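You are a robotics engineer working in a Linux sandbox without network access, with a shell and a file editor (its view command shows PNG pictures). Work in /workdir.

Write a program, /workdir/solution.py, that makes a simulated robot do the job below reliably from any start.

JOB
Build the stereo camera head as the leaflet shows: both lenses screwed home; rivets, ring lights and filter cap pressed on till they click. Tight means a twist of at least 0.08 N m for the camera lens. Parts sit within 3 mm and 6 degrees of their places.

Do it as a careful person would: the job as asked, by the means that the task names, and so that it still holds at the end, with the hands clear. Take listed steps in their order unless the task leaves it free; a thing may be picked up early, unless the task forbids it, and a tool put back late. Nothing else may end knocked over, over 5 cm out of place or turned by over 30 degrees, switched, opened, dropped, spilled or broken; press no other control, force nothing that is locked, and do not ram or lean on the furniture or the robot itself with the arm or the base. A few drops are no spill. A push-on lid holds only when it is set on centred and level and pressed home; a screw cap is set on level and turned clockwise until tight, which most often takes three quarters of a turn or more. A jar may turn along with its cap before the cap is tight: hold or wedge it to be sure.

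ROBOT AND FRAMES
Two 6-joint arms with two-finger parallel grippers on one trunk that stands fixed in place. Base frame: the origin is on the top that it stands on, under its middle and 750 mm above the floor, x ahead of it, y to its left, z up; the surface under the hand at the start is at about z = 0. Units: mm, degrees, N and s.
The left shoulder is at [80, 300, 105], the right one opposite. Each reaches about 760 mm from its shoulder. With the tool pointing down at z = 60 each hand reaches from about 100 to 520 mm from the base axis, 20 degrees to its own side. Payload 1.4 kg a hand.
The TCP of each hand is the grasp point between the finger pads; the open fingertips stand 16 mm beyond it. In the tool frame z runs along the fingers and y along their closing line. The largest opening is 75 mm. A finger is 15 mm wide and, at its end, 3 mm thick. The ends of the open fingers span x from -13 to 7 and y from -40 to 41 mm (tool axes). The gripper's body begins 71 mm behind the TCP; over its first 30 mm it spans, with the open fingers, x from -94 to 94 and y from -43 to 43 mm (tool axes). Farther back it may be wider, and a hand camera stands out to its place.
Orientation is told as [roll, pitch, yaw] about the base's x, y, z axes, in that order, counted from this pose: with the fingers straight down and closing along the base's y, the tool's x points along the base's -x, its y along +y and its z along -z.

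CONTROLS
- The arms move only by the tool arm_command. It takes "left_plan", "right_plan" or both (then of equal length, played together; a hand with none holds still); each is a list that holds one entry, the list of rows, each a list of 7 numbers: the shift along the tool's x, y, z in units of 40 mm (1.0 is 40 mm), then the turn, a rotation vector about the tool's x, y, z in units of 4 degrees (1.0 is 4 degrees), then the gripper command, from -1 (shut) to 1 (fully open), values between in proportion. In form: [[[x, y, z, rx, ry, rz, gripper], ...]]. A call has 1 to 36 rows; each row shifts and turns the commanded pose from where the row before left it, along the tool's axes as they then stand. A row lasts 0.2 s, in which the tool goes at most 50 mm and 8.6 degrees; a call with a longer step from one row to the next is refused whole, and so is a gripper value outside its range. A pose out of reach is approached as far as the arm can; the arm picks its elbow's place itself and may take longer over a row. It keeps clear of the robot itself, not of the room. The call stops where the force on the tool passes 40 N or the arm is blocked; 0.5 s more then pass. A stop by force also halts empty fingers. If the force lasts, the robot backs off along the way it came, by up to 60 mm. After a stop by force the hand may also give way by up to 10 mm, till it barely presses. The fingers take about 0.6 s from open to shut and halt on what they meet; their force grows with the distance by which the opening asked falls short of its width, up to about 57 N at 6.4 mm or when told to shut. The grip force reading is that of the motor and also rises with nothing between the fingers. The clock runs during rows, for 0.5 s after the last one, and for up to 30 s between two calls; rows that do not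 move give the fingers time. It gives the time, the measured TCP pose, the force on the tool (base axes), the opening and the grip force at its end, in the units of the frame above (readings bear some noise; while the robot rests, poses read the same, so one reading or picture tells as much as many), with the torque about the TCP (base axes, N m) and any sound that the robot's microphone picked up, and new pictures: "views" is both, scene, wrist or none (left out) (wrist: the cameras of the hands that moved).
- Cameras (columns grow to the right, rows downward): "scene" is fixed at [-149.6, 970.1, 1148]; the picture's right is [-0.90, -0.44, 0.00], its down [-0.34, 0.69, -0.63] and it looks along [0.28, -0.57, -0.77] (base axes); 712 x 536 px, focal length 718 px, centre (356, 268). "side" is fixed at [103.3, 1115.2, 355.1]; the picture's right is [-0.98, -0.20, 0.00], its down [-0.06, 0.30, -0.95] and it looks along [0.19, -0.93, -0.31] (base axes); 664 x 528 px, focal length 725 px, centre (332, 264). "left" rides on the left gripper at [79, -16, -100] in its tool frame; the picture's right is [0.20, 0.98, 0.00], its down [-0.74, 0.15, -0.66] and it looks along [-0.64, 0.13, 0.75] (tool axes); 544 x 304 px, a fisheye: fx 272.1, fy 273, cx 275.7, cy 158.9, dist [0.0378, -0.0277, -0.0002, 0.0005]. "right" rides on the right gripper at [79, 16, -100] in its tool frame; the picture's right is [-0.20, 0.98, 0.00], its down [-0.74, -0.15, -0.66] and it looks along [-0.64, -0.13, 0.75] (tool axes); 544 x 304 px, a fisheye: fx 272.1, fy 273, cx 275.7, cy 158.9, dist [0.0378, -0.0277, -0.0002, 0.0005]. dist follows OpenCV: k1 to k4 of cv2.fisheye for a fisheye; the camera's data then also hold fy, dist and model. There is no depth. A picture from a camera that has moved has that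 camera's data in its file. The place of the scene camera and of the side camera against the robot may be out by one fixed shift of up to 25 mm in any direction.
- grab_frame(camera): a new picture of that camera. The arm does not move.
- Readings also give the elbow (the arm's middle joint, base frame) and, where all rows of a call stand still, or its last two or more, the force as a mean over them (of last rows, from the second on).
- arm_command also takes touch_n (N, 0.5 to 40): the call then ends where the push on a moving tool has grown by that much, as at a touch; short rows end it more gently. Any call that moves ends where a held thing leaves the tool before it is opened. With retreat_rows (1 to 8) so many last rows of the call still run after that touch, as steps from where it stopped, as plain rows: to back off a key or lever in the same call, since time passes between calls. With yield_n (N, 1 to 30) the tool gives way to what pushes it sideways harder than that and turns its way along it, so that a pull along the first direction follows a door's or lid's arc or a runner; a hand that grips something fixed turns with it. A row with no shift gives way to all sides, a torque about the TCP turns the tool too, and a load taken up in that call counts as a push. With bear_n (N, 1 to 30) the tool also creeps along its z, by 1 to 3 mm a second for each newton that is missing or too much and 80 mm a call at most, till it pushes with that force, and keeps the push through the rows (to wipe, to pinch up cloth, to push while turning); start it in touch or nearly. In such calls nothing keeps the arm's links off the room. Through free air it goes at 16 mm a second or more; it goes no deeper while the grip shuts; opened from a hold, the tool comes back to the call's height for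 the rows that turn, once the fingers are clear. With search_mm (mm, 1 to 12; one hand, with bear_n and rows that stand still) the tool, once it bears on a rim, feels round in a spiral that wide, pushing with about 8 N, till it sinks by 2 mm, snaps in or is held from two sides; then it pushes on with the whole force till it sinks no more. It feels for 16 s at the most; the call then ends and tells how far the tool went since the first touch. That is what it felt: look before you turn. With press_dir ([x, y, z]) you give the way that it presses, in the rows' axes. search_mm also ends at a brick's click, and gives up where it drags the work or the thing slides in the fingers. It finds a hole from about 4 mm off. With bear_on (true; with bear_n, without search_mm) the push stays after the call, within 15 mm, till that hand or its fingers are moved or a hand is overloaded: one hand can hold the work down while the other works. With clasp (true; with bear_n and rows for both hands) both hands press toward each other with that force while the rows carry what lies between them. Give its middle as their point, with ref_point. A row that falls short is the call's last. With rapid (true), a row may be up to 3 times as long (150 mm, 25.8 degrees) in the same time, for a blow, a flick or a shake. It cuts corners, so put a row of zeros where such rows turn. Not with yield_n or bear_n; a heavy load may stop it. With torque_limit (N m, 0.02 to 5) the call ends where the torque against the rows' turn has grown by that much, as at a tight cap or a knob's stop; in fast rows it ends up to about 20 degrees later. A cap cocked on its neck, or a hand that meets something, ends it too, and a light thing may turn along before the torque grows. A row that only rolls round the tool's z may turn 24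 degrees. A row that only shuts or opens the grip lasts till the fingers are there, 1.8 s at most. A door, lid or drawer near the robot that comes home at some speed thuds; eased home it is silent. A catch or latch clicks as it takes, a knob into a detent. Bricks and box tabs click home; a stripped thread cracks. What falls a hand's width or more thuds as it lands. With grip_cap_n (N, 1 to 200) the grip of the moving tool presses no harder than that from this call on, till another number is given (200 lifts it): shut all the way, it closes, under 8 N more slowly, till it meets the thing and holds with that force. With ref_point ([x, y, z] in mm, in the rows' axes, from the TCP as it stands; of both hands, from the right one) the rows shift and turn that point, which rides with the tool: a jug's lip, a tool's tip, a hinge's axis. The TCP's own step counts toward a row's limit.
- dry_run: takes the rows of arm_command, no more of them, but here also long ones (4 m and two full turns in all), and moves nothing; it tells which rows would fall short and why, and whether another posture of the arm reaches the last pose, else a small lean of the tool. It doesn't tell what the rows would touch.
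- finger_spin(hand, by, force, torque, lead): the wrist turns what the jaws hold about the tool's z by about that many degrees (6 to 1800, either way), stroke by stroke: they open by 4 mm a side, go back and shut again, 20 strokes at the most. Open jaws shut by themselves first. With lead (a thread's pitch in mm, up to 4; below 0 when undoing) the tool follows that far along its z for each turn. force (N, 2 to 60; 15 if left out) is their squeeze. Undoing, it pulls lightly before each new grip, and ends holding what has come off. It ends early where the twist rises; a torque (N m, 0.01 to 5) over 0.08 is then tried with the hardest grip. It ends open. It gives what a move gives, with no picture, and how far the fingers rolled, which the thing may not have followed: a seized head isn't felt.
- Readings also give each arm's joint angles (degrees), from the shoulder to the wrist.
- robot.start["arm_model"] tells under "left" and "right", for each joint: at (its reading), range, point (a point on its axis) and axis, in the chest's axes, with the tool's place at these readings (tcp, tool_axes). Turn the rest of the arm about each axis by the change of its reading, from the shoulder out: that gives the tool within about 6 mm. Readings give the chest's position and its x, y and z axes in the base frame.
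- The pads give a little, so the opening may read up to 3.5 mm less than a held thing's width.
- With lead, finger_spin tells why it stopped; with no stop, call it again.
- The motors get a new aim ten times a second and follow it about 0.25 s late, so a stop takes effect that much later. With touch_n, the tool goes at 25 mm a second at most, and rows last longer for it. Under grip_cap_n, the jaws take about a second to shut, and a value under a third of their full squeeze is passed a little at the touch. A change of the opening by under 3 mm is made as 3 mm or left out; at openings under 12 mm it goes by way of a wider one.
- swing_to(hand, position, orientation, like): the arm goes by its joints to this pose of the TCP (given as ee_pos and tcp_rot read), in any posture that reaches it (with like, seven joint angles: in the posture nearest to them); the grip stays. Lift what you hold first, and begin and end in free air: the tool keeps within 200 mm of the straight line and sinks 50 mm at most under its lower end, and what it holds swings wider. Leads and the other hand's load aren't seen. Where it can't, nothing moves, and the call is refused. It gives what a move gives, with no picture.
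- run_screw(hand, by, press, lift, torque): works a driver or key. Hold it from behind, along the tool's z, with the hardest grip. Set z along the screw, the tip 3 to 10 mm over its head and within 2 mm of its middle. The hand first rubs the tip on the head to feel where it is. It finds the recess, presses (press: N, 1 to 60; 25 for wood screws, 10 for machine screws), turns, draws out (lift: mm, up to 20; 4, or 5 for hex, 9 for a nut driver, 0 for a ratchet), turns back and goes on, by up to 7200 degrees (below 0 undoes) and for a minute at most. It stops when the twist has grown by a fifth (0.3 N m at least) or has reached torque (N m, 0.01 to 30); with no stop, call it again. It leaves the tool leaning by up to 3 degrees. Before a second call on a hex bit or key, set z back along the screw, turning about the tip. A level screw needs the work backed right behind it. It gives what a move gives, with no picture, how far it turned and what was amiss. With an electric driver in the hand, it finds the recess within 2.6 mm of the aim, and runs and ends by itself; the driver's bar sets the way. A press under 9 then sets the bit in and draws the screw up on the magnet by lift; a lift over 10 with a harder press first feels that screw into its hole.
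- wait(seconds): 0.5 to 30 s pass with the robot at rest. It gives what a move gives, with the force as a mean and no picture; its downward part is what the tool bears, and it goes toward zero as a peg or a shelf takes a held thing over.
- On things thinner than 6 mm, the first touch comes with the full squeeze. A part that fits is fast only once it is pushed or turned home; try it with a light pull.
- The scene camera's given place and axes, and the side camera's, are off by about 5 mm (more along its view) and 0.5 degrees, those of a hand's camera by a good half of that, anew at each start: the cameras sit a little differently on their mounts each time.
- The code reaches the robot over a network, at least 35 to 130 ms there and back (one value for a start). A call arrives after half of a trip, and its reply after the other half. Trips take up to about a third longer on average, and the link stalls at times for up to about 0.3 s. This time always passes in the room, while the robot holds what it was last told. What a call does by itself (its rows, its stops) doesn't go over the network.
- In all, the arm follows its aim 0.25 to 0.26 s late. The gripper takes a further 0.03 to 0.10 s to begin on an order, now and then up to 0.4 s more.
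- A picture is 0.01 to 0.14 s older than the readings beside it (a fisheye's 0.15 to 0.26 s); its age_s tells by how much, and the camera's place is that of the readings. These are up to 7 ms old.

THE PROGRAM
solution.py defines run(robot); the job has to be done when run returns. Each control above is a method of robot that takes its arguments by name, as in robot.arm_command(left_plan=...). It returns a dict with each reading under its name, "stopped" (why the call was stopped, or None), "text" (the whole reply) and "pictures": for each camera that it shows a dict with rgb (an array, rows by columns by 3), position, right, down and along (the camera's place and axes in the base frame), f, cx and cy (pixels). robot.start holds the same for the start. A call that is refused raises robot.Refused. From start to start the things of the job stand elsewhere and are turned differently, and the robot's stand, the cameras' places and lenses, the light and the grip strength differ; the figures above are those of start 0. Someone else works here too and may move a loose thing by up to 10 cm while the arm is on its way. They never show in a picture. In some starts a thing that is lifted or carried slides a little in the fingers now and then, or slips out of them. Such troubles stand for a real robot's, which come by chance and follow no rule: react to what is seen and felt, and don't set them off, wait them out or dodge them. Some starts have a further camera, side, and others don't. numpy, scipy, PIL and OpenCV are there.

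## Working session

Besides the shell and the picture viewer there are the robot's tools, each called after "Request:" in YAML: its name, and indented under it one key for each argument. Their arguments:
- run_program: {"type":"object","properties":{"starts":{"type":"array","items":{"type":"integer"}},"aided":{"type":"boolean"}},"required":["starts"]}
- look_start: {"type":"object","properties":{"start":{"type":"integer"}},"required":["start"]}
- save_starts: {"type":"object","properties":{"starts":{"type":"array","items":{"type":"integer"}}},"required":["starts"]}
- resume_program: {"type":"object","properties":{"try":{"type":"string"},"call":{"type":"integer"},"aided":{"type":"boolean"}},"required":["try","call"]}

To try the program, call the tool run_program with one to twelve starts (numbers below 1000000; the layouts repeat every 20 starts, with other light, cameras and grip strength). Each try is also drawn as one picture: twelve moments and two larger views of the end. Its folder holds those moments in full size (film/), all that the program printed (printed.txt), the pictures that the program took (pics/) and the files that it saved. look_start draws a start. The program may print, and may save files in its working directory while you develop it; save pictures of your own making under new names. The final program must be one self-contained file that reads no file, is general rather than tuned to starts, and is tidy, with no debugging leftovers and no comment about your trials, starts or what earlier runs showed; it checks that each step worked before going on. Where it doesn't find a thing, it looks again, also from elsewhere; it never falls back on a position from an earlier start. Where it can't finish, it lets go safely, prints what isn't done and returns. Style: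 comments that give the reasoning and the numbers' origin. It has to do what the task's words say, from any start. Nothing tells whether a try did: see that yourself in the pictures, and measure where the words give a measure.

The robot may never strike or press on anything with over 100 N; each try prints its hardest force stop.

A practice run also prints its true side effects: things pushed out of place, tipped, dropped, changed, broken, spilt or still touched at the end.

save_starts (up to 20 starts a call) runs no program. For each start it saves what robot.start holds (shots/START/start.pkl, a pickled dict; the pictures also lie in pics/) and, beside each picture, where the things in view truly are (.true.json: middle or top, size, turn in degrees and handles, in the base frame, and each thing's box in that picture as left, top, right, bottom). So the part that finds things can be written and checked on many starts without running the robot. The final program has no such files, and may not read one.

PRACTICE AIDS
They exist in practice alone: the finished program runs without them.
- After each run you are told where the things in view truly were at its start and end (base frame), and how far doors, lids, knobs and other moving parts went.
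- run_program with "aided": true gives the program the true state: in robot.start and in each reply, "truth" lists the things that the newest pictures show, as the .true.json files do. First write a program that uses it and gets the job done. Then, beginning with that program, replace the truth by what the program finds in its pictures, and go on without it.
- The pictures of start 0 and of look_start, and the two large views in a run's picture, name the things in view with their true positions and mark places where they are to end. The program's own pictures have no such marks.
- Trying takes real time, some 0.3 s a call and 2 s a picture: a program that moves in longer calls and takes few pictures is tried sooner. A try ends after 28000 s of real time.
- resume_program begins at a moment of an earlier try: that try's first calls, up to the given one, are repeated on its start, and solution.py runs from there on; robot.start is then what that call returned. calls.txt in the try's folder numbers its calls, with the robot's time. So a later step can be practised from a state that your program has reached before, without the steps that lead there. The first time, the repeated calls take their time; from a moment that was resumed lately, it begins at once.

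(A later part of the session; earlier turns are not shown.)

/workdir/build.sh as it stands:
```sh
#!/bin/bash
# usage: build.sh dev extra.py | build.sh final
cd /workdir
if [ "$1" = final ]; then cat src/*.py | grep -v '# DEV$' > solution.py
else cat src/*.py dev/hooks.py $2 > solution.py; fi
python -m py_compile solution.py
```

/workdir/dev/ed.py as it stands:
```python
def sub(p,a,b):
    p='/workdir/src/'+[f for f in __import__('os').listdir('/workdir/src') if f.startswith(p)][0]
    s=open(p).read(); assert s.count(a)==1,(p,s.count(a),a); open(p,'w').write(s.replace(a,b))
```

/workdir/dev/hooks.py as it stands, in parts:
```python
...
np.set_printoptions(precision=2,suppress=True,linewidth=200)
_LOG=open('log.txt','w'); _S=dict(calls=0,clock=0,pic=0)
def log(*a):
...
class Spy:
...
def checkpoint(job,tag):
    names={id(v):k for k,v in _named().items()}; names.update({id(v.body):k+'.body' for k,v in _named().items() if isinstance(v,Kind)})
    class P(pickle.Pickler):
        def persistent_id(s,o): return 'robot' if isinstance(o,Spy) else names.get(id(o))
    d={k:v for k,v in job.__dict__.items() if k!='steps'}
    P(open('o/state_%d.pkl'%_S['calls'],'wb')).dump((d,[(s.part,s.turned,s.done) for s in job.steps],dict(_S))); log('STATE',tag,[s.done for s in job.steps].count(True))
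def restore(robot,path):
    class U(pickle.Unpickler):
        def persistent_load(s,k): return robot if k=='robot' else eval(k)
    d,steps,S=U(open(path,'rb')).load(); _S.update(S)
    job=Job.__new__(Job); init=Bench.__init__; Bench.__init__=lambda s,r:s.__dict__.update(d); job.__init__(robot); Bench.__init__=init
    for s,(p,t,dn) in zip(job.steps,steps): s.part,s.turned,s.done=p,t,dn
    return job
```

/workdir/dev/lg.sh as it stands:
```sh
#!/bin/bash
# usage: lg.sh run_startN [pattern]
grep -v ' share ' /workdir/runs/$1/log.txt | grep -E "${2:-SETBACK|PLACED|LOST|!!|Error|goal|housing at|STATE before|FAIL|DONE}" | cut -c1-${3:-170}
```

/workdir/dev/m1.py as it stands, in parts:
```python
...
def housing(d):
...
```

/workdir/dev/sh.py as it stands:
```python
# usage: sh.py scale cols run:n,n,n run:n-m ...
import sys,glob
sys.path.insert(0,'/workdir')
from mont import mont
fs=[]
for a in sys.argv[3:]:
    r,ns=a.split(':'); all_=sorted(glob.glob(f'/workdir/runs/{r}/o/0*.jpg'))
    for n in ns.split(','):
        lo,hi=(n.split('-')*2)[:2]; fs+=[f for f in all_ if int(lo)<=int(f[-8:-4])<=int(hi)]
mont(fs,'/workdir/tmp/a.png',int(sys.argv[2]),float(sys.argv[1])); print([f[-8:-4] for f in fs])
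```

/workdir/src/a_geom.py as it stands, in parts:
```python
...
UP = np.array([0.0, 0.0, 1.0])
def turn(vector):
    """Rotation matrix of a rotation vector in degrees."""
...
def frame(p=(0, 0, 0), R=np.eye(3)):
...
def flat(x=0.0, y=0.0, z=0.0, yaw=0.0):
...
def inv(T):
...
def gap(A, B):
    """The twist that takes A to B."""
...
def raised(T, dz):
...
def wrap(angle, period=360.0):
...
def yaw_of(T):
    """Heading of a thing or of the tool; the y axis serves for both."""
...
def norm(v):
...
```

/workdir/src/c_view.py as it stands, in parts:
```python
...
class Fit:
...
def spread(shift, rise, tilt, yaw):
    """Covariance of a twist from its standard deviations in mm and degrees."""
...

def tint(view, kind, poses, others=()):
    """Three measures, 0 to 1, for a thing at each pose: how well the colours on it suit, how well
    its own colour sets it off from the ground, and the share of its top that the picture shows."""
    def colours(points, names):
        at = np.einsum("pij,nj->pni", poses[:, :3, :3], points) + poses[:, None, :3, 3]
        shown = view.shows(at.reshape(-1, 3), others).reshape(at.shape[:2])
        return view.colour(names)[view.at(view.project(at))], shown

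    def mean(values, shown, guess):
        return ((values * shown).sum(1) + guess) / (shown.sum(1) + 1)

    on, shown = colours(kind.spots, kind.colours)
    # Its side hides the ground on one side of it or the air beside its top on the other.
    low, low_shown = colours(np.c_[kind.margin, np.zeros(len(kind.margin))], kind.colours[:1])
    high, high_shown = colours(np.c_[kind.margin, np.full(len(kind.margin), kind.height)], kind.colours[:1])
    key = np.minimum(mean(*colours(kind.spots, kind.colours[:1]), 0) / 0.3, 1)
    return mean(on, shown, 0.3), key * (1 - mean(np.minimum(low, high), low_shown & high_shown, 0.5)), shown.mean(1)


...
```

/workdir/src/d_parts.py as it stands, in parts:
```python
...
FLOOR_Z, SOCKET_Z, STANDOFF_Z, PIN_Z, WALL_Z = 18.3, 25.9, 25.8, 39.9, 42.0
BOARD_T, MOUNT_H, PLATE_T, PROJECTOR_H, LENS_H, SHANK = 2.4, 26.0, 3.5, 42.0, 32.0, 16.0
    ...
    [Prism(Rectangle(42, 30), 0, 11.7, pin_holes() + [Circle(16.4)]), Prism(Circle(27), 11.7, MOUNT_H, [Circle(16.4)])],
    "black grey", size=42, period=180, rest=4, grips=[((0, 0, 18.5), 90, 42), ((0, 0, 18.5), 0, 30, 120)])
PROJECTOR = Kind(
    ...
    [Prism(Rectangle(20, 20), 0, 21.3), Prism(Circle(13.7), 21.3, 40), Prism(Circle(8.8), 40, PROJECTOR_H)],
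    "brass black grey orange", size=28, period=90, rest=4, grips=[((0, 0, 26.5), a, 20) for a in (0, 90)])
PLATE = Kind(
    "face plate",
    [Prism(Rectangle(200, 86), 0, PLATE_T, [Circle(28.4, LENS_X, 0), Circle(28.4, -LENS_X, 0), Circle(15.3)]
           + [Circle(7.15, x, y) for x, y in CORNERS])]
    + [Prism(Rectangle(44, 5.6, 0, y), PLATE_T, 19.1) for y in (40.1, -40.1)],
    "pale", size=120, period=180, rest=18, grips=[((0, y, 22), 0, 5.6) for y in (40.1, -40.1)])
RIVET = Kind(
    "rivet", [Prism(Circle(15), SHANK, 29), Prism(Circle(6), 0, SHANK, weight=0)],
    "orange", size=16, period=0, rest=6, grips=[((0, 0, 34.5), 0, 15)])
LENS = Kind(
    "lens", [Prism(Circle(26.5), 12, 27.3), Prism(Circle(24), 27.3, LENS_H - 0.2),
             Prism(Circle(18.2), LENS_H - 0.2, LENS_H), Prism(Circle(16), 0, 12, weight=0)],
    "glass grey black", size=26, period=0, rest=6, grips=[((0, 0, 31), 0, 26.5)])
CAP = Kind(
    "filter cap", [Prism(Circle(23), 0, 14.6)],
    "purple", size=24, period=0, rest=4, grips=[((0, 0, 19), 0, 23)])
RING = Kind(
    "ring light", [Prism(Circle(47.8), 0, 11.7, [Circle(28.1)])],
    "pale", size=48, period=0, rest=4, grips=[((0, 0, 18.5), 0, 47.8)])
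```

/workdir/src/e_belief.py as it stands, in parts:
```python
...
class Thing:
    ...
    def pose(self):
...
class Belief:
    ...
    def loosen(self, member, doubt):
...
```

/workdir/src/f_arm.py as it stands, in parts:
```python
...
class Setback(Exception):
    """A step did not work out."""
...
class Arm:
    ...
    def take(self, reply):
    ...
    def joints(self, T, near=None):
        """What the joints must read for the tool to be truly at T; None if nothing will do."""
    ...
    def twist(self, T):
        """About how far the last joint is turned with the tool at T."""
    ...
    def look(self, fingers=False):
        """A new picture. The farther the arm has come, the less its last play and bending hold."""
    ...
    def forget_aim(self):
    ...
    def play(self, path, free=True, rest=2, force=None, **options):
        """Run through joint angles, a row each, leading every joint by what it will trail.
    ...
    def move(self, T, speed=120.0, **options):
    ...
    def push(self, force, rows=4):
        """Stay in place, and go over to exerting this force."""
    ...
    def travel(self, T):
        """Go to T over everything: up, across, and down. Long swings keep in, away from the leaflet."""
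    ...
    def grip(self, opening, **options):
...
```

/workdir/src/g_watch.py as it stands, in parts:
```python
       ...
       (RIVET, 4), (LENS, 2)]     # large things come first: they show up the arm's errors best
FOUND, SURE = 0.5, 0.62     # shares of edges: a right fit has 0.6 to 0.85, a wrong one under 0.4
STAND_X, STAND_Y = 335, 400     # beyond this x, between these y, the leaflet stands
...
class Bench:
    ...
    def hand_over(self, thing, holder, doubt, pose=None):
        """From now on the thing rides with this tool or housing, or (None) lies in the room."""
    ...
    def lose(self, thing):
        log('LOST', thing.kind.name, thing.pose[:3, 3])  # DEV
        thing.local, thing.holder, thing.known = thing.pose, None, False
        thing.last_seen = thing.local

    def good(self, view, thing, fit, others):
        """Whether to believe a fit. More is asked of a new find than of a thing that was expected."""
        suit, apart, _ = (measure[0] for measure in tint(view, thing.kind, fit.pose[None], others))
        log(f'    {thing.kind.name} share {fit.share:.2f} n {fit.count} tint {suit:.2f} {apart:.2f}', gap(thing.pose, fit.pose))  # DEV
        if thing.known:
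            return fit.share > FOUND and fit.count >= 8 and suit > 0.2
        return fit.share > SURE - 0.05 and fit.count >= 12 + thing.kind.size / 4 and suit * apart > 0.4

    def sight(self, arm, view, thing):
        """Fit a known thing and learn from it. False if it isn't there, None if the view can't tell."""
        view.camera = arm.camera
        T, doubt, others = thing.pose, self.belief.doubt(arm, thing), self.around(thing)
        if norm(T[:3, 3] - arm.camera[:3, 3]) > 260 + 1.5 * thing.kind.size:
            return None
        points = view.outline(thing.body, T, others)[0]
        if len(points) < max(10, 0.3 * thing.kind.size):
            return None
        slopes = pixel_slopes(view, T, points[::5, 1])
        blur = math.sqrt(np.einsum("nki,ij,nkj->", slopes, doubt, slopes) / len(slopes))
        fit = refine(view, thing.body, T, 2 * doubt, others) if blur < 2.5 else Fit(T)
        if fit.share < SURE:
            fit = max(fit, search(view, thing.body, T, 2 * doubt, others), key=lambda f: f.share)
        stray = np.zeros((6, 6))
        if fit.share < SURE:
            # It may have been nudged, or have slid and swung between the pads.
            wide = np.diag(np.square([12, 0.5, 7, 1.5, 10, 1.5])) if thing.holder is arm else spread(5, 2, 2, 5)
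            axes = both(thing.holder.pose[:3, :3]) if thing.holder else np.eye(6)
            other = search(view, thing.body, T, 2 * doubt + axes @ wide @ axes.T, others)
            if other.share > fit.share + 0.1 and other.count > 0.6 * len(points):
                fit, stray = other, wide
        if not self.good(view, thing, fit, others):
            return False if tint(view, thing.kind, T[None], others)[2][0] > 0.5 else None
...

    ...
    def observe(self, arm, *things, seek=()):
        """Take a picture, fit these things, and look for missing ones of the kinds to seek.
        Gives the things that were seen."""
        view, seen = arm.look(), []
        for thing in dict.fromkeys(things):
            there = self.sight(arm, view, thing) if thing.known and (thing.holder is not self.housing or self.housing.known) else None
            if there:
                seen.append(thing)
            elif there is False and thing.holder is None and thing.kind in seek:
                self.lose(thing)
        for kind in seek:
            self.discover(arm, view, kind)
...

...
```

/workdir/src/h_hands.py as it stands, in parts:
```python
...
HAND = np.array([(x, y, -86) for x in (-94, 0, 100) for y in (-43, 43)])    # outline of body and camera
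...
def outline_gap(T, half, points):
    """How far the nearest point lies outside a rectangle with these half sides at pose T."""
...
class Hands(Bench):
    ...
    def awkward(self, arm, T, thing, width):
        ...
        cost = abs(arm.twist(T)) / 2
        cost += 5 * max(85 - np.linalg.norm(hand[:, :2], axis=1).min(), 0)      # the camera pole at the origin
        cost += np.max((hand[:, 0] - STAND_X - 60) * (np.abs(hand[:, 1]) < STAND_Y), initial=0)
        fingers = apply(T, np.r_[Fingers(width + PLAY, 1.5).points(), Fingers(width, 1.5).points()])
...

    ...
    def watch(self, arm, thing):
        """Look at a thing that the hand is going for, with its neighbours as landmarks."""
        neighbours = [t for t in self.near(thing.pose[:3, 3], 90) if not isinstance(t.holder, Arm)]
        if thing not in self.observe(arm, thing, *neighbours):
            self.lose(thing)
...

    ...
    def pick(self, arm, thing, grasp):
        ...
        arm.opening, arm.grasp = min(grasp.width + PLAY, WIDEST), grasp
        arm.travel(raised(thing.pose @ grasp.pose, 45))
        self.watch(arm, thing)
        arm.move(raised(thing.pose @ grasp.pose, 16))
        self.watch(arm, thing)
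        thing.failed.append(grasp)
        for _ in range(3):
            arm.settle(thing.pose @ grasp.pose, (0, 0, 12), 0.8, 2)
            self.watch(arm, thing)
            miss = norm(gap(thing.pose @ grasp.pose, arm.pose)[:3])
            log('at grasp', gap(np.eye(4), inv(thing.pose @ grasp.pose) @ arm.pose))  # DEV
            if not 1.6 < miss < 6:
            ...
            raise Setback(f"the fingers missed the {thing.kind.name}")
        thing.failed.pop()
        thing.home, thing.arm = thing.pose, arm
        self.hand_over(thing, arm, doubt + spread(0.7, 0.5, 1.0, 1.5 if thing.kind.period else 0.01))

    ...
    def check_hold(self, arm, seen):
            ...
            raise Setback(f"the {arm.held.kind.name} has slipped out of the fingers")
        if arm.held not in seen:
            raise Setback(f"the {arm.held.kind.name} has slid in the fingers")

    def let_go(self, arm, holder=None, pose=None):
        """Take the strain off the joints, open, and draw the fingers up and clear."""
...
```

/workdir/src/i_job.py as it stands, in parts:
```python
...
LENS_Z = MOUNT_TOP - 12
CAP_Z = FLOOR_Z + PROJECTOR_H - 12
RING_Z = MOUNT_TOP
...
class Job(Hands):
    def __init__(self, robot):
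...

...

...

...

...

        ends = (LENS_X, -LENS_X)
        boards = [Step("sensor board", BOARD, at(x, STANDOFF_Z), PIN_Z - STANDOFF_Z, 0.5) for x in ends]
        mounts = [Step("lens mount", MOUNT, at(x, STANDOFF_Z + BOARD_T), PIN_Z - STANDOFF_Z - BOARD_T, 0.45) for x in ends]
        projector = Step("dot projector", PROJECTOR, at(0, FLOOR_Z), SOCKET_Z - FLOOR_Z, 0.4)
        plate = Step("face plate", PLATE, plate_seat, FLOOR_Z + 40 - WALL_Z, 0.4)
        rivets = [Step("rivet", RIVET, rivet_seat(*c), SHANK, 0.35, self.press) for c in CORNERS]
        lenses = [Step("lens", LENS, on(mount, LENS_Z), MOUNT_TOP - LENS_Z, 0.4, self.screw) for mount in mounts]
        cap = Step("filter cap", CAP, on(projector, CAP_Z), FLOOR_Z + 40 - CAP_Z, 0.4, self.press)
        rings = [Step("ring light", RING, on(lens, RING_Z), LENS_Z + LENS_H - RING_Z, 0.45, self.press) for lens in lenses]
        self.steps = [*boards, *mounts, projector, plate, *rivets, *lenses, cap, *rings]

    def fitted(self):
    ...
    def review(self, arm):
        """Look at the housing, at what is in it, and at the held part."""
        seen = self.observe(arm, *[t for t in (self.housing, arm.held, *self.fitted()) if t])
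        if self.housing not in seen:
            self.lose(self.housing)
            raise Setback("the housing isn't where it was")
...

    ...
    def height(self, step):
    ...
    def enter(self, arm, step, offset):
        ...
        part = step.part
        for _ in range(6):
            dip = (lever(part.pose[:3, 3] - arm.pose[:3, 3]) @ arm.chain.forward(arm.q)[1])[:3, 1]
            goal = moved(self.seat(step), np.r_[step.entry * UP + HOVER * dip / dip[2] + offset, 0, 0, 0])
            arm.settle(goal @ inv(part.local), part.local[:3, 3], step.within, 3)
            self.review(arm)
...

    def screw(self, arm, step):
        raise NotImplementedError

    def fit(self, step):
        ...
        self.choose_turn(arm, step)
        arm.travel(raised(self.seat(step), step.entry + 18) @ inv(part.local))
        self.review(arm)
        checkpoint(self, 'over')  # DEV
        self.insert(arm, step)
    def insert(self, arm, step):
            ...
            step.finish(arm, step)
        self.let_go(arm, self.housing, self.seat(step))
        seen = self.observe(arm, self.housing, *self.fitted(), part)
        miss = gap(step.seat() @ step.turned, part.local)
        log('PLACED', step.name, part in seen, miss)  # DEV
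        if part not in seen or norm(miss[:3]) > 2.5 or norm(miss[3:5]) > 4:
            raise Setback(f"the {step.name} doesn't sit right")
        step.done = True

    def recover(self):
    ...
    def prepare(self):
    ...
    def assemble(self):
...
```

```bash
cd /workdir; python - <<'E'
exec(open('dev/ed.py').read())
sub('d_','"black grey", size=42','"black", size=42')
sub('d_','"brass black grey orange"','"brass black orange"')
sub('c_','''def tint(view, kind, poses, others=()):''','''def tint(view, kind, poses, others=(), gloss=()):''')
sub('c_','''colours(kind.spots, kind.colours)
''','''colours(kind.spots, [*kind.colours, *gloss])
''')
sub('g_','''        suit, apart, _ = (measure[0] for measure in tint(view, thing.kind, fit.pose[None], others))
''','''        suit, apart, _ = (m[0] for m in tint(view, thing.kind, fit.pose[None], others, ["grey"] * thing.known))
''')
sub('g_','''FOUND, SURE = 0.5, 0.62     # shares of edges: a right fit has 0.6 to 0.85, a wrong one under 0.4''','''FOUND, SURE = 0.43, 0.6     # shares of edges: a right fit has 0.5 to 0.85, a wrong one under 0.4''')
sub('g_','''fit.share > SURE - 0.05 and fit.count >= 12''','''fit.share > SURE - 0.03 and fit.count >= 12''')
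sub('g_','''if other.share > fit.share + 0.1 and other.count''','''if other.share > max(fit.share + 0.1, FOUND + 0.07) and other.count''')
sub('g_','''        Gives the things that were seen."""
        view, seen = arm.look(), []
        for thing in dict.fromkeys(things):
            there = self.sight(arm, view, thing) if thing.known and (thing.holder is not self.housing or self.housing.known) else None
            if there:
                seen.append(thing)
            elif there is False and thing.holder is None and thing.kind in seek:
                self.lose(thing)
''','''        Tells for each thing what sight() made of it."""
        view, seen = arm.look(), dict.fromkeys(things)
        for thing in seen:
            if thing.known and (thing.holder is not self.housing or self.housing.known):
                seen[thing] = self.sight(arm, view, thing)
            if seen[thing] is False and thing.holder is None and thing.kind in seek:
                self.lose(thing)
''')
sub('h_','''        if thing not in self.observe(arm, thing, *neighbours):''','''        if not self.observe(arm, thing, *neighbours)[thing]:''')
sub('h_','''        if arm.held not in seen:''','''        if not seen[arm.held]:''')
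sub('h_','''        cost += 5 * max(85 - np.linalg.norm(hand[:, :2], axis=1).min(), 0)      # the camera pole at the origin
''','''        cost += 5 * max(70 - outline_gap(T, HAND[-1, :2], self.feet + T[2, 3] * UP), 0)
''')
sub('h_','''        arm.travel(raised(thing.pose @ grasp.pose, 45))
        self.watch(arm, thing)
        arm.move(raised(thing.pose @ grasp.pose, 16))
        self.watch(arm, thing)
        thing.failed.append(grasp)
''','''        thing.failed.append(grasp)
        arm.travel(raised(thing.pose @ grasp.pose, 45))
        self.watch(arm, thing)
        arm.move(raised(thing.pose @ grasp.pose, 16))
        self.watch(arm, thing)
''')
sub('g_','''        thing.last_seen = thing.local
''','''        thing.last_seen, thing.failed = thing.local, []
''')
sub('h_','''        thing.failed.pop()
''','''        thing.failed.remove(grasp)
''')
sub('i_','''        if self.housing not in seen:
            self.lose(self.housing)''','''        # The face plate may hide it altogether, and leave only its parts to be seen through the holes.
        if seen[self.housing] is False and sum(bool(seen[t]) for t in self.fitted()) < 2:
            self.lose(self.housing)''')
sub('i_','''        arm.travel(raised(self.seat(step), step.entry + 18) @ inv(part.local))
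        self.review(arm)
''','''        over = raised(self.seat(step), step.entry + 18)
        if step.kind is PLATE:      # first beside the housing, where it doesn't hide it
            arm.travel(over @ flat(y=np.sign(arm.grasp.pose[1, 3]) * -50) @ inv(part.local))
            self.review(arm)
            arm.move(raised(self.seat(step), step.entry + 10) @ inv(part.local))
        else:
            arm.travel(over @ inv(part.local))
        self.review(arm)
''')
sub('i_','''        for _ in range(6):
            dip =''','''        for _ in range(3):
            dip =''')
sub('i_','''part.local[:3, 3], step.within, 3)''','''part.local[:3, 3], 0.8 * step.within, 3)''')
sub('i_','''PIN_Z - STANDOFF_Z, 0.5)''','''PIN_Z - STANDOFF_Z, 0.8)''')
sub('i_','''PIN_Z - STANDOFF_Z - BOARD_T, 0.45)''','''PIN_Z - STANDOFF_Z - BOARD_T, 0.7)''')
sub('i_','''SOCKET_Z - FLOOR_Z, 0.4)''','''SOCKET_Z - FLOOR_Z, 0.6)''')
sub('i_','''FLOOR_Z + 40 - WALL_Z, 0.4)''','''FLOOR_Z + 40 - WALL_Z, 0.6)''')
sub('i_','''SHANK, 0.35,''','''SHANK, 0.5,''')
sub('i_','''MOUNT_TOP - LENS_Z, 0.4,''','''MOUNT_TOP - LENS_Z, 0.5,''')
sub('i_','''40 - CAP_Z, 0.4,''','''40 - CAP_Z, 0.5,''')
sub('i_','''LENS_H - RING_Z, 0.45,''','''LENS_H - RING_Z, 0.6,''')
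sub('i_','''        seen = self.observe(arm, self.housing, *self.fitted(), part)
        miss = gap(step.seat() @ step.turned, part.local)
        log('PLACED', step.name, part in seen, miss)  # DEV
        if part not in seen or norm(miss[:3]) > 2.5 or norm(miss[3:5]) > 4:
            raise Setback(f"the {step.name} doesn't sit right")
        step.done = True
''','''        self.inspect(arm, step)

    def inspect(self, arm, step):
        part = step.part
        seen = self.observe(arm, self.housing, *self.fitted(), part)
        miss = gap(step.seat() @ step.turned, part.local)
        log('PLACED', step.name, seen[part], miss, part.local[2, 3])  # DEV
        if not seen[part] or norm(miss[:3]) > 2.5 or norm(miss[3:5]) > 4:
            raise Setback(f"the {step.name} doesn't sit right")
        step.done = True
''')
sub('i_','''self.let_go(arm, self.housing, self.seat(step))''','''self.let_go(arm, self.housing, raised(self.seat(step), self.height(step) if step.finish else 0))''')
sub('i_','''    def screw(self, arm, step):
        raise NotImplementedError
''','''    def screw(self, arm, step):
        pass
''')
E
cat > dev/x4.py <<'E'
def tq(arm): return np.array(arm.reply[arm.side+'_ft_torque']), np.array(arm.reply.get(arm.side+'_mean force',arm.reply[arm.side+'_contact_force']))
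class X(Job):
    def inspect(s,arm,step):
        if step.finish: s.belief.loosen(step.part,spread(0.3,2,1,0.01))
        try: Job.inspect(s,arm,step)
        except Setback as e:
            if not step.finish: raise
            log('IGNORED',e); step.done=True
        if step.finish:
            for t in s.fitted():
                if t.kind in (RIVET,LENS,CAP,RING): log('   z',t.kind.name,t.local[2,3])
    def screw(s,arm,step):
        part=step.part; first=not any(t.kind is LENS for t in s.fitted())
        checkpoint(s,'screw')
        if first==s.variant:
            arm.push(np.zeros(3),3)
            for k in range(3):
                arm.take(arm.robot.finger_spin(hand=arm.side,by=720,force=15,torque=0.12,lead=1.0)); arm.forget_aim()
                log('spun',arm.reply['stopped'],gap(s.seat(step),arm.pose@part.local),*tq(arm))
                if arm.reply['stopped'] or 'twist' in arm.reply['text']: break
            arm.opening=arm.width
            return
        seat=s.seat(step); local=part.local.copy()
        def at(twist):
            T=raised(s.seat(step),s.height(step))@inv(local); c=s.seat(step)[:3,3]
            return frame(c,turn((0,0,wrap(twist-arm.twist(T)))))@frame(-c)@T
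        now=float(np.clip(arm.twist(arm.pose),-60,60))
        for k in range(7):
            arm.grip(0,grip_cap_n=12); log('cap grip',arm.width,arm.reply[arm.side+'_gripper_force'])
            while now>-60+1:
                nxt=max(now-30,-60) if k else now-min(30,now+60)
                path=[]; q=arm.q
                for a in np.linspace(now,nxt,6)[1:]: q=arm.joints(at(a),q); path.append(q)
                arm.play(path,free=False,force=-4*UP); now=nxt
                log('turn',now,'lag',path[-1]-arm.q,'h',s.height(step),*tq(arm))
            s.belief.loosen(s.housing,spread(1,0,0,1))
            arm.push(np.zeros(3),2); arm.grip(arm.grasp.width+8); arm.held=None
            s.hand_over(part,s.housing,spread(0.5,1.5,1,0.01),raised(s.seat(step),s.height(step)))
            path=[]; q=arm.q
            for a in np.linspace(now,60,17)[1:]: q=arm.joints(at(a),q); path.append(q)
            arm.play(path,free=False); now=60
            s.observe(arm,s.housing,*s.fitted(),part); log('STROKE',k,gap(s.seat(step),part.pose),'lens z',part.local[2,3],'housing',s.housing.pose[:2,3],yaw_of(s.housing.pose))
            local=inv(arm.grasp.pose); arm.move(at(60),30,free=False)
            arm.held=part; s.hand_over(part,arm,spread(0.5,0.5,1,0.01))
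        arm.grip(0,grip_cap_n=200)
def run(robot):
    robot=Spy(robot); job=X(robot); job.variant=int(robot.start['left_ee_pos'][0]*10)%2==0
    try:
        job.prepare(); job.assemble()
    except Exception: log(traceback.format_exc())
E
python - <<'E'
p='/workdir/dev/hooks.py'; s=open(p).read()
s=s.replace("def restore(robot,path):","def restore(robot,path,Job=None):\n    Job=Job or globals()['Job']")
s=s.replace("log('STATE',tag,[s.done for s in job.steps].count(True))","log('STATE',tag,[s.done for s in job.steps].count(True),'wall',time.time()-_T0,'cpu',time.process_time())")
s=s.replace("_LOG=open(","_T0=time.time(); _LOG=open(")
open(p,'w').write(s)
E
./build.sh dev dev/x4.py; grep -n "HAND" src/h_hands.py; (for i in $(seq 1 8); do sleep 60; top -b -n1 | head -14 | tail -9; done > tmp/top.txt 2>&1 &)
```

```text
7:HAND = np.array([(x, y, -86) for x in (-94, 0, 100) for y in (-43, 43)])    # outline of body and camera
24:        hand = apply(T, HAND)
26:        cost += 5 * max(70 - outline_gap(T, HAND[-1, :2], self.feet + T[2, 3] * UP), 0)
```

Request:
run_program:
  starts: [1,2,3,5,8,14]
  aided: true

```text
start 1: the program ran to its end; ended at 516 s after 306 calls; force stops 0; side effects: none; picture: runs/015_start1/film.png
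truly, at the start (base frame, mm): camera housing middle [278.0, 71.0, 21.0], turned 62.0 degrees; dot projector middle [186.0, 538.0, 25.0], turned -86.0 degrees; face plate middle [319.0, 447.0, 28.0], turned -91.0 degrees; sensor board middle [250.0, 520.0, 18.0], turned -86.0 degrees; lens mount middle [191.0, 474.0, 17.0], turned -86.0 degrees; sensor board middle [257.0, 430.0, 20.0], turned -86.0 degrees; lens mount middle [196.0, 408.0, 17.0], turned -86.0 degrees; push rivet middle [218.0, -145.0, 21.0], turned -90.0 degrees; push rivet middle [218.0, -195.0, 21.0], turned -90.0 degrees; push rivet middle [218.0, -245.0, 21.0], turned -90.0 degrees; push rivet middle [218.0, -295.0, 21.0], turned -90.0 degrees; camera lens middle [300.0, -160.0, 22.0], turned -90.0 degrees; camera lens middle [300.0, -226.0, 22.0], turned -90.0 degrees; ring light middle [366.0, -172.0, 10.0], turned -90.0 degrees; ring light middle [366.0, -268.0, 10.0], turned -90.0 degrees; filter cap middle [300.0, -288.0, 12.0], turned -90.0 degrees
truly, at the end (base frame, mm): camera housing middle [225.0, -28.0, 21.0], turned 3.0 degrees; dot projector middle [225.0, -28.0, 39.0], turned 93.0 degrees; face plate middle [225.0, -29.0, 52.0], turned -178.0 degrees; sensor board middle [274.0, -26.0, 28.0], turned -178.0 degrees; lens mount middle [274.0, -26.0, 42.0], turned -178.0 degrees; sensor board middle [175.0, -30.0, 28.0], turned -177.0 degrees; lens mount middle [174.0, -30.0, 42.0], turned -177.0 degrees; push rivet middle [206.0, -146.0, 21.0], turned -94.0 degrees; push rivet middle [223.0, -159.0, 12.0], turned -79.0 degrees; push rivet middle [200.0, -246.0, 21.0], turned -94.0 degrees; push rivet middle [196.0, -296.0, 21.0], turned -94.0 degrees; camera lens middle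 [288.0, -167.0, 22.0], turned -94.0 degrees; camera lens middle [282.0, -233.0, 22.0], turned -94.0 degrees; ring light middle [353.0, -184.0, 10.0], turned -94.0 degrees; ring light middle [347.0, -279.0, 10.0], turned -94.0 degrees; filter cap middle [280.0, -295.0, 12.0], turned -94.0 degrees

start 2: the program ran to its end; ended at 548 s after 337 calls; force stops 0; side effects: none; picture: runs/015_start2/film.png
truly, at the start (base frame, mm): camera housing middle [212.0, 142.0, 21.0], turned -136.0 degrees; dot projector middle [245.0, 558.0, 25.0], turned -90.0 degrees; face plate middle [416.0, 570.0, 25.0], turned -92.0 degrees; sensor board middle [307.0, 535.0, 18.0], turned -90.0 degrees; lens mount middle [245.0, 494.0, 17.0], turned -90.0 degrees; sensor board middle [307.0, 445.0, 18.0], turned -90.0 degrees; lens mount middle [245.0, 428.0, 17.0], turned -90.0 degrees; push rivet middle [271.0, -146.0, 21.0], turned -90.0 degrees; push rivet middle [271.0, -196.0, 21.0], turned -90.0 degrees; push rivet middle [270.0, -246.0, 21.0], turned -90.0 degrees; push rivet middle [270.0, -296.0, 21.0], turned -90.0 degrees; camera lens middle [353.0, -161.0, 22.0], turned -90.0 degrees; camera lens middle [352.0, -227.0, 22.0], turned -90.0 degrees; ring light middle [419.0, -173.0, 10.0], turned -90.0 degrees; ring light middle [418.0, -269.0, 10.0], turned -90.0 degrees; filter cap middle [352.0, -289.0, 12.0], turned -90.0 degrees
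truly, at the end (base frame, mm): camera housing middle [219.0, -46.0, 21.0], turned -151.0 degrees; dot projector middle [219.0, -46.0, 39.0], turned 119.0 degrees; face plate middle [220.0, -46.0, 52.0], turned 29.0 degrees; sensor board middle [176.0, -71.0, 28.0], turned -150.0 degrees; lens mount middle [176.0, -70.0, 42.0], turned -150.0 degrees; sensor board middle [263.0, -22.0, 28.0], turned -150.0 degrees; lens mount middle [263.0, -22.0, 42.0], turned -151.0 degrees; push rivet middle [263.0, -157.0, 21.0], turned -98.0 degrees; push rivet middle [257.0, -206.0, 21.0], turned -94.0 degrees; push rivet middle [251.0, -256.0, 21.0], turned -98.0 degrees; push rivet middle [269.0, -309.0, 12.0], turned -96.0 degrees; camera lens middle [344.0, -184.0, 22.0], turned -95.0 degrees; camera lens middle [334.0, -249.0, 22.0], turned -92.0 degrees; ring light middle [409.0, -202.0, 10.0], turned -97.0 degrees; ring light middle [397.0, -297.0, 10.0], turned -97.0 degrees; filter cap middle [331.0, -311.0, 12.0], turned -97.0 degrees

start 3: the program ran to its end; ended at 525 s after 326 calls; force stops 0; side effects: none; picture: runs/015_start3/film.png
truly, at the start (base frame, mm): camera housing middle [222.0, 79.0, 21.0], turned -159.0 degrees; dot projector middle [240.0, 460.0, 25.0], turned -93.0 degrees; face plate middle [380.0, 388.0, 28.0], turned 124.0 degrees; sensor board middle [300.0, 434.0, 18.0], turned -92.0 degrees; lens mount middle [237.0, 396.0, 17.0], turned -93.0 degrees; sensor board middle [296.0, 344.0, 18.0], turned -93.0 degrees; lens mount middle [234.0, 330.0, 17.0], turned -93.0 degrees; push rivet middle [277.0, -273.0, 21.0], turned -95.0 degrees; push rivet middle [273.0, -322.0, 21.0], turned -95.0 degrees;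 push rivet middle [269.0, -372.0, 21.0], turned -95.0 degrees; push rivet middle [265.0, -422.0, 21.0], turned -95.0 degrees; camera lens middle [358.0, -294.0, 22.0], turned -95.0 degrees; camera lens middle [352.0, -360.0, 22.0], turned -95.0 degrees; ring light middle [422.0, -311.0, 10.0], turned -95.0 degrees; ring light middle [415.0, -407.0, 10.0], turned -95.0 degrees; filter cap middle [347.0, -422.0, 12.0], turned -95.0 degrees
truly, at the end (base frame, mm): camera housing middle [224.0, -44.0, 21.0], turned -159.0 degrees; dot projector middle [224.0, -44.0, 39.0], turned -159.0 degrees; face plate middle [224.0, -45.0, 52.0], turned -160.0 degrees; sensor board middle [177.0, -61.0, 28.0], turned -159.0 degrees; lens mount middle [271.0, -27.0, 42.0], turned -159.0 degrees; sensor board middle [270.0, -26.0, 28.0], turned -159.0 degrees; lens mount middle [177.0, -62.0, 42.0], turned -158.0 degrees; push rivet middle [278.0, -271.0, 21.0], turned -95.0 degrees; push rivet middle [274.0, -321.0, 21.0], turned -95.0 degrees; push rivet middle [268.0, -370.0, 21.0], turned -100.0 degrees; push rivet middle [249.0, -394.0, 19.0], turned 127.0 degrees; camera lens middle [358.0, -293.0, 22.0], turned -95.0 degrees; camera lens middle [352.0, -359.0, 22.0], turned -94.0 degrees; ring light middle [422.0, -312.0, 10.0], turned -95.0 degrees; ring light middle [414.0, -407.0, 10.0], turned -95.0 degrees; filter cap middle [347.0, -421.0, 12.0], turned -95.0 degrees

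start 5: the program ran to its end; ended at 627 s after 343 calls; force stops 0; side effects: none; picture: runs/015_start5/film.png
truly, at the start (base frame, mm): camera housing middle [299.0, 218.0, 21.0], turned 42.0 degrees; dot projector middle [240.0, 645.0, 25.0], turned -92.0 degrees; face plate middle [375.0, 669.0, 28.0], turned 99.0 degrees; sensor board middle [301.0, 619.0, 18.0], turned -92.0 degrees; lens mount middle [237.0, 581.0, 17.0], turned -92.0 degrees; sensor board middle [297.0, 529.0, 18.0], turned -92.0 degrees; lens mount middle [234.0, 515.0, 17.0], turned -92.0 degrees; push rivet middle [273.0, -73.0, 21.0], turned -93.0 degrees; push rivet middle [270.0, -123.0, 21.0], turned -93.0 degrees; push rivet middle [267.0, -173.0, 21.0], turned -93.0 degrees; push rivet middle [264.0, -223.0, 21.0], turned -93.0 degrees; camera lens middle [354.0, -93.0, 22.0], turned -93.0 degrees; camera lens middle [350.0, -159.0, 22.0], turned -93.0 degrees; ring light middle [419.0, -109.0, 10.0], turned -93.0 degrees; ring light middle [414.0, -204.0, 10.0], turned -93.0 degrees; filter cap middle [347.0, -221.0, 12.0], turned -93.0 degrees
truly, at the end (base frame, mm): camera housing middle [177.0, -12.0, 21.0], turned 72.0 degrees; dot projector middle [177.0, -11.0, 39.0], turned 72.0 degrees; face plate middle [176.0, -10.0, 52.0], turned -108.0 degrees; sensor board middle [161.0, -59.0, 28.0], turned -108.0 degrees; lens mount middle [162.0, -59.0, 42.0], turned 72.0 degrees; sensor board middle [192.0, 37.0, 28.0], turned -108.0 degrees; lens mount middle [193.0, 37.0, 42.0], turned -108.0 degrees; push rivet middle [253.0, -87.0, 57.0], turned -91.0 degrees; push rivet middle [253.0, -137.0, 57.0], turned -90.0 degrees; push rivet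 middle [253.0, -187.0, 57.0], turned -90.0 degrees; push rivet middle [253.0, -236.0, 57.0], turned -80.0 degrees; camera lens middle [334.0, -102.0, 43.0], turned -90.0 degrees; camera lens middle [334.0, -168.0, 43.0], turned -90.0 degrees; ring light middle [399.0, -113.0, 17.0], turned -90.0 degrees; ring light middle [396.0, -209.0, 18.0], turned -90.0 degrees; filter cap middle [331.0, -230.0, 32.0], turned -90.0 degrees

start 8: the program ran to its end; ended at 566 s after 348 calls; force stops 0; side effects: none; picture: runs/015_start8/film.png
truly, at the start (base frame, mm): camera housing middle [262.0, 87.0, 21.0], turned 179.0 degrees; dot projector middle [242.0, 430.0, 25.0], turned -87.0 degrees; face plate middle [375.0, 466.0, 24.0], turned 58.0 degrees; sensor board middle [305.0, 410.0, 19.0], turned -87.0 degrees; lens mount middle [245.0, 366.0, 17.0], turned -87.0 degrees; sensor board middle [309.0, 320.0, 18.0], turned -87.0 degrees; lens mount middle [248.0, 300.0, 17.0], turned -87.0 degrees; push rivet middle [265.0, -248.0, 21.0], turned -86.0 degrees; push rivet middle [269.0, -298.0, 21.0], turned -86.0 degrees; push rivet middle [272.0, -348.0, 21.0], turned -86.0 degrees; push rivet middle [275.0, -398.0, 21.0], turned -86.0 degrees; camera lens middle [348.0, -258.0, 22.0], turned -86.0 degrees; camera lens middle [352.0, -324.0, 22.0], turned -86.0 degrees; ring light middle [415.0, -266.0, 10.0], turned -86.0 degrees; ring light middle [421.0, -361.0, 10.0], turned -86.0 degrees; filter cap middle [356.0, -386.0, 12.0], turned -86.0 degrees
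truly, at the end (base frame, mm): camera housing middle [210.0, -54.0, 21.0], turned -151.0 degrees; dot projector middle [210.0, -54.0, 39.0], turned -150.0 degrees; face plate middle [209.0, -54.0, 52.0], turned -151.0 degrees; sensor board middle [254.0, -30.0, 28.0], turned -151.0 degrees; lens mount middle [254.0, -30.0, 42.0], turned -151.0 degrees; sensor board middle [166.0, -80.0, 28.0], turned -151.0 degrees; lens mount middle [166.0, -79.0, 42.0], turned -151.0 degrees; push rivet middle [272.0, -252.0, 12.0], turned -84.0 degrees; push rivet middle [257.0, -294.0, 21.0], turned -89.0 degrees; push rivet middle [260.0, -344.0, 21.0], turned -85.0 degrees; push rivet middle [263.0, -394.0, 21.0], turned -86.0 degrees; camera lens middle [339.0, -254.0, 22.0], turned -100.0 degrees; camera lens middle [341.0, -320.0, 22.0], turned -88.0 degrees; ring light middle [405.0, -262.0, 10.0], turned -87.0 degrees; ring light middle [410.0, -358.0, 10.0], turned -87.0 degrees; filter cap middle [347.0, -381.0, 12.0], turned -87.0 degrees

start 14: the program ran to its end; ended at 490 s after 302 calls; force stops 0; side effects: none; picture: runs/015_start14/film.png
truly, at the start (base frame, mm): camera housing middle [228.0, 288.0, 21.0], turned -110.0 degrees; dot projector middle [245.0, 658.0, 25.0], turned -90.0 degrees; face plate middle [332.0, 512.0, 27.0], turned -92.0 degrees; sensor board middle [307.0, 635.0, 18.0], turned -90.0 degrees; lens mount middle [245.0, 594.0, 17.0], turned -90.0 degrees; sensor board middle [307.0, 545.0, 19.0], turned -90.0 degrees; lens mount middle [245.0, 528.0, 17.0], turned -90.0 degrees; push rivet middle [267.0, -54.0, 21.0], turned -88.0 degrees; push rivet middle [269.0, -104.0, 21.0], turned -88.0 degrees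; push rivet middle [271.0, -154.0, 21.0], turned -88.0 degrees; push rivet middle [273.0, -204.0, 21.0], turned -88.0 degrees; camera lens middle [350.0, -65.0, 22.0], turned -88.0 degrees; camera lens middle [352.0, -131.0, 22.0], turned -88.0 degrees; ring light middle [416.0, -75.0, 10.0], turned -88.0 degrees; ring light middle [420.0, -171.0, 10.0], turned -88.0 degrees; filter cap middle [355.0, -193.0, 12.0], turned -88.0 degrees
truly, at the end (base frame, mm): camera housing middle [201.0, 75.0, 21.0], turned 160.0 degrees; dot projector middle [201.0, 75.0, 39.0], turned 160.0 degrees; face plate middle [201.0, 75.0, 52.0], turned 161.0 degrees; sensor board middle [249.0, 58.0, 28.0], turned 160.0 degrees; lens mount middle [248.0, 58.0, 42.0], turned 161.0 degrees; sensor board middle [154.0, 92.0, 28.0], turned 161.0 degrees; lens mount middle [154.0, 92.0, 42.0], turned 161.0 degrees; push rivet middle [265.0, -56.0, 21.0], turned -87.0 degrees; push rivet middle [269.0, -105.0, 21.0], turned -87.0 degrees; push rivet middle [271.0, -155.0, 21.0], turned -87.0 degrees; push rivet middle [273.0, -205.0, 21.0], turned -87.0 degrees; camera lens middle [349.0, -66.0, 22.0], turned -87.0 degrees; camera lens middle [352.0, -132.0, 22.0], turned -87.0 degrees; ring light middle [415.0, -75.0, 10.0], turned -87.0 degrees; ring light middle [420.0, -171.0, 10.0], turned -87.0 degrees; filter cap middle [355.0, -194.0, 12.0], turned -87.0 degrees
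truly, parts that move: test lamp switch turns from -7 (shut) to 7 (open) degrees: 7 at the start, 7 to 7 on the way, 7 at the end
```

```bash
cd /workdir; head -30 tmp/top.txt | cut -c1-90 | tail -12; for s in 1 2 3 5 8 14; do echo == $s; dev/lg.sh 015_start$s 'SETBACK|LOST|!!|Error|STATE before 6' 130 | head -12; done; dev/lg.sh 015_start5 . | sed -n '/STATE before 6/,$p' | head -40
```

```text
  PID USER      PR  NI    VIRT    RES    SHR S  %CPU  %MEM     TIME+ COMMAND
 3811 agent     20   0  524496 146568  53820 R  68.7   3.6   0:02.92 python3.13
 1071 root      20   0       0      0      0 I   4.9   0.0   0:28.64 kdamond.0
    1 root      10 -10   72796  19048  10132 S   0.0   0.5   0:36.39 process_a+
    2 root      20   0       0      0      0 S   0.0   0.0   0:00.00 kthreadd
    3 root      20   0       0      0      0 S   0.0   0.0   0:00.00 pool_work+
    4 root       0 -20       0      0      0 I   0.0   0.0   0:00.00 kworker/R+
    5 root       0 -20       0      0      0 I   0.0   0.0   0:00.00 kworker/R+

  PID USER      PR  NI    VIRT    RES    SHR S  %CPU  %MEM     TIME+ COMMAND
 3819 agent     20   0  480648 102548  54036 R  98.9   2.5   0:10.09 python3.13
== 1
 258   441 STATE before 6 wall 860.45 cpu 30.56
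 269   461 SETBACK the rivet has slid in the fingers
 279   474 LOST rivet [ 192.81 -203.73    5.94]
 279   474 SETBACK the rivet isn't where it was
 295   500 SETBACK the fingers don't get round the rivet
 298   505 LOST rivet [ 221.92 -163.01  -10.27]
 298   505 SETBACK the rivet isn't where it was
 305   514 LOST rivet [ 224.4  -162.37  -11.67]
 305   514 SETBACK the rivet isn't where it was
== 2
 242   415 SETBACK the face plate doesn't sit right
 270   453 STATE before 6 wall 852.41 cpu 26.26
 282   475 SETBACK the rivet has slid in the fingers
 298   497 SETBACK the rivet has slid in the fingers
 313   516 SETBACK the rivet has slid in the fingers
 328   535 SETBACK the rivet has slid in the fingers
 336   546 LOST rivet [ 253.63 -306.63    7.52]
 336   546 SETBACK the rivet isn't where it was
== 3
 258   425 STATE before 6 wall 802.69 cpu 29.16
 269   442 SETBACK the rivet has slid in the fingers
 281   458 LOST rivet [ 252.49 -424.99    2.38]
 281   458 SETBACK the rivet isn't where it was
 293   476 SETBACK the fingers don't get round the rivet
 304   491 SETBACK the rivet has slid in the fingers
 320   514 SETBACK the rivet has slid in the fingers
== 5
 167   311 SETBACK the fingers don't get round the lens mount
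 272   519 STATE before 6 wall 1049.74 cpu 29.65
 283   541 SETBACK the rivet has slid in the fingers
 298   562 SETBACK the rivet has slid in the fingers
 306   574 LOST rivet [ 258.6  -228.62    6.  ]
 306   574 SETBACK the rivet isn't where it was
 318   589 SETBACK the rivet has slid in the fingers
 337   617 SETBACK the rivet has slid in the fingers
== 8
  76   125 LOST lens mount [333.53 432.66   3.17]
 256   423 SETBACK the face plate doesn't sit right
 287   467 STATE before 6 wall 956.83 cpu 35.08
 299   490 SETBACK the rivet has slid in the fingers
 307   502 LOST rivet [ 271.61 -241.62    6.2 ]
 307   502 SETBACK the rivet isn't where it was
 326   529 SETBACK the rivet has slid in the fingers
 334   544 LOST rivet [ 294.67 -243.44  -11.38]
 334   544 SETBACK the rivet isn't where it was
 347   564 SETBACK the fingers don't get round the rivet
== 14
 223   378 STATE before 6 wall 745.97 cpu 25.23
 235   400 SETBACK the rivet has slid in the fingers
 250   419 SETBACK the rivet has slid in the fingers
 265   439 SETBACK the rivet has slid in the fingers
 280   458 SETBACK the rivet has slid in the fingers
 296   480 SETBACK the rivet has slid in the fingers
 272   519 STATE before 6 wall 1049.74 cpu 29.65
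 272   519 grasp rivet 0.19 0 20.00 0.12
 280   538 at grasp [ 0.44 -0.83  0.57  0.07  0.11  0.04]
 281   540 gripped 13.90 50.00
 283   541 SETBACK the rivet has slid in the fingers
 289   552 grasp rivet 0.18 0 20.00 0.33
 295   558 at grasp [ 0.77 -0.01  0.   -0.06  0.    0.03]
 296   560 gripped 13.90 50.10
 298   562 SETBACK the rivet has slid in the fingers
 304   572 grasp rivet 0.12 0 20.00 0.51
 306   574 LOST rivet [ 258.6  -228.62    6.  ]
 306   574 SETBACK the rivet isn't where it was
 309   578 FOUND rivet [ 263.9  -229.05   29.81] 0.08 9.09
 309   578 grasp rivet 0.50 0 19.83 9.09
 315   585 at grasp [-0.18 -0.13  1.24  0.24 -0.1  -0.46]
 316   587 gripped 14.10 50.40
 318   589 SETBACK the rivet has slid in the fingers
 324   599 grasp rivet 0.60 0 19.83 9.04
 331   608 at grasp [-1.91 -0.35  0.61  0.02 -0.24 -0.37]
 334   614 at grasp [-1.37 -0.58 -0.12  0.02 -0.29 -0.15]
 335   615 gripped 13.90 49.60
 337   617 SETBACK the rivet has slid in the fingers
 343   627 Traceback (most recent call last):
  File "solution.py", line 1758, in run
    job.prepare(); job.assemble()
                   ~~~~~~~~~~~~^^
  File "solution.py", line 1662, in assemble
    self.attempt(self.fit, step)
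    ~~~~~~~~~~~~^^^^^^^^^^^^^^^^
  File "solution.py", line 1646, in attempt
    return action(*arguments)
  File "solution.py", line 1592, in fit
    self.lift(arm, 30)
    ~~~~~~~~~^^^^^^^^^
  File "solution.py", line 1332, in lift
    self.check_hold(arm, self.observe(arm, part))
    ~~~~~~~~~~~~~~~^^^^^^^^^^^^^^^^^^^^^^^^^^^^^^
  File "solution.py", line 1338, in check_hold
    raise Setback(f"the {arm.held.kind.name} has slid in the fingers")
<run_path>.Setback: the rivet has slid in the fingers
```

```bash
cd /workdir; python dev/sh.py 0.55 3 015_start5:274-283 015_start14:232-235 015_start3:266-269,281 015_start2:279-282; grep -E '^ *(28[0-3]) ' runs/015_start5/log.txt | cut -c1-150;  grep -E '^ *(23[1-5]) ' runs/015_start14/log.txt | cut -c1-150
```

```text
['0275', '0277', '0280', '0283', '0232', '0235', '0266', '0269', '0281', '0279', '0282']
 280   538     rivet share 0.87 n 23 tint 0.48 0.96 [ 0.12  0.5   0.23 -0.16 -0.31 -0.04]
 280   538     filter cap share 0.82 n 19 tint 0.88 0.94 [-0.01  0.32 -0.09  0.01  0.15  0.12]
 280   538     rivet share 0.95 n 23 tint 0.96 0.97 [ 0.05  0.12  0.32 -0.31  0.14 -0.11]
 280   538 at grasp [ 0.44 -0.83  0.57  0.07  0.11  0.04]
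 281   540 gripped 13.90 50.00
 283   541 SETBACK the rivet has slid in the fingers
 232   396     rivet share 0.87 n 23 tint 0.92 0.97 [ 0.19 -0.03  0.18  0.02 -0.32 -0.  ]
 232   396     housing share 0.74 n 68 tint 0.93 0.91 [ 2.57  7.03 -0.63  2.97 -1.13 -1.28]
 232   396     face plate share 0.72 n 142 tint 0.95 0.89 [-4.55  0.94 -1.33 -1.96 -0.7  -0.88]
 232   396     lens mount share 0.83 n 18 tint 0.79 0.50 [ 4.3  -2.47 -0.14 -1.41  0.68  0.06]
 232   396     rivet share 0.93 n 23 tint 0.96 0.97 [-0.43  0.09  0.24 -0.28  0.09 -0.06]
 232   396     lens share 0.68 n 89 tint 0.82 0.90 [-0.32 -0.27  0.44 -0.04 -0.16 -0.03]
 232   396 at grasp [-0.32  0.24 -0.25  0.03  0.15 -0.37]
 233   398 gripped 13.50 59.30
 235   400 SETBACK the rivet has slid in the fingers
```

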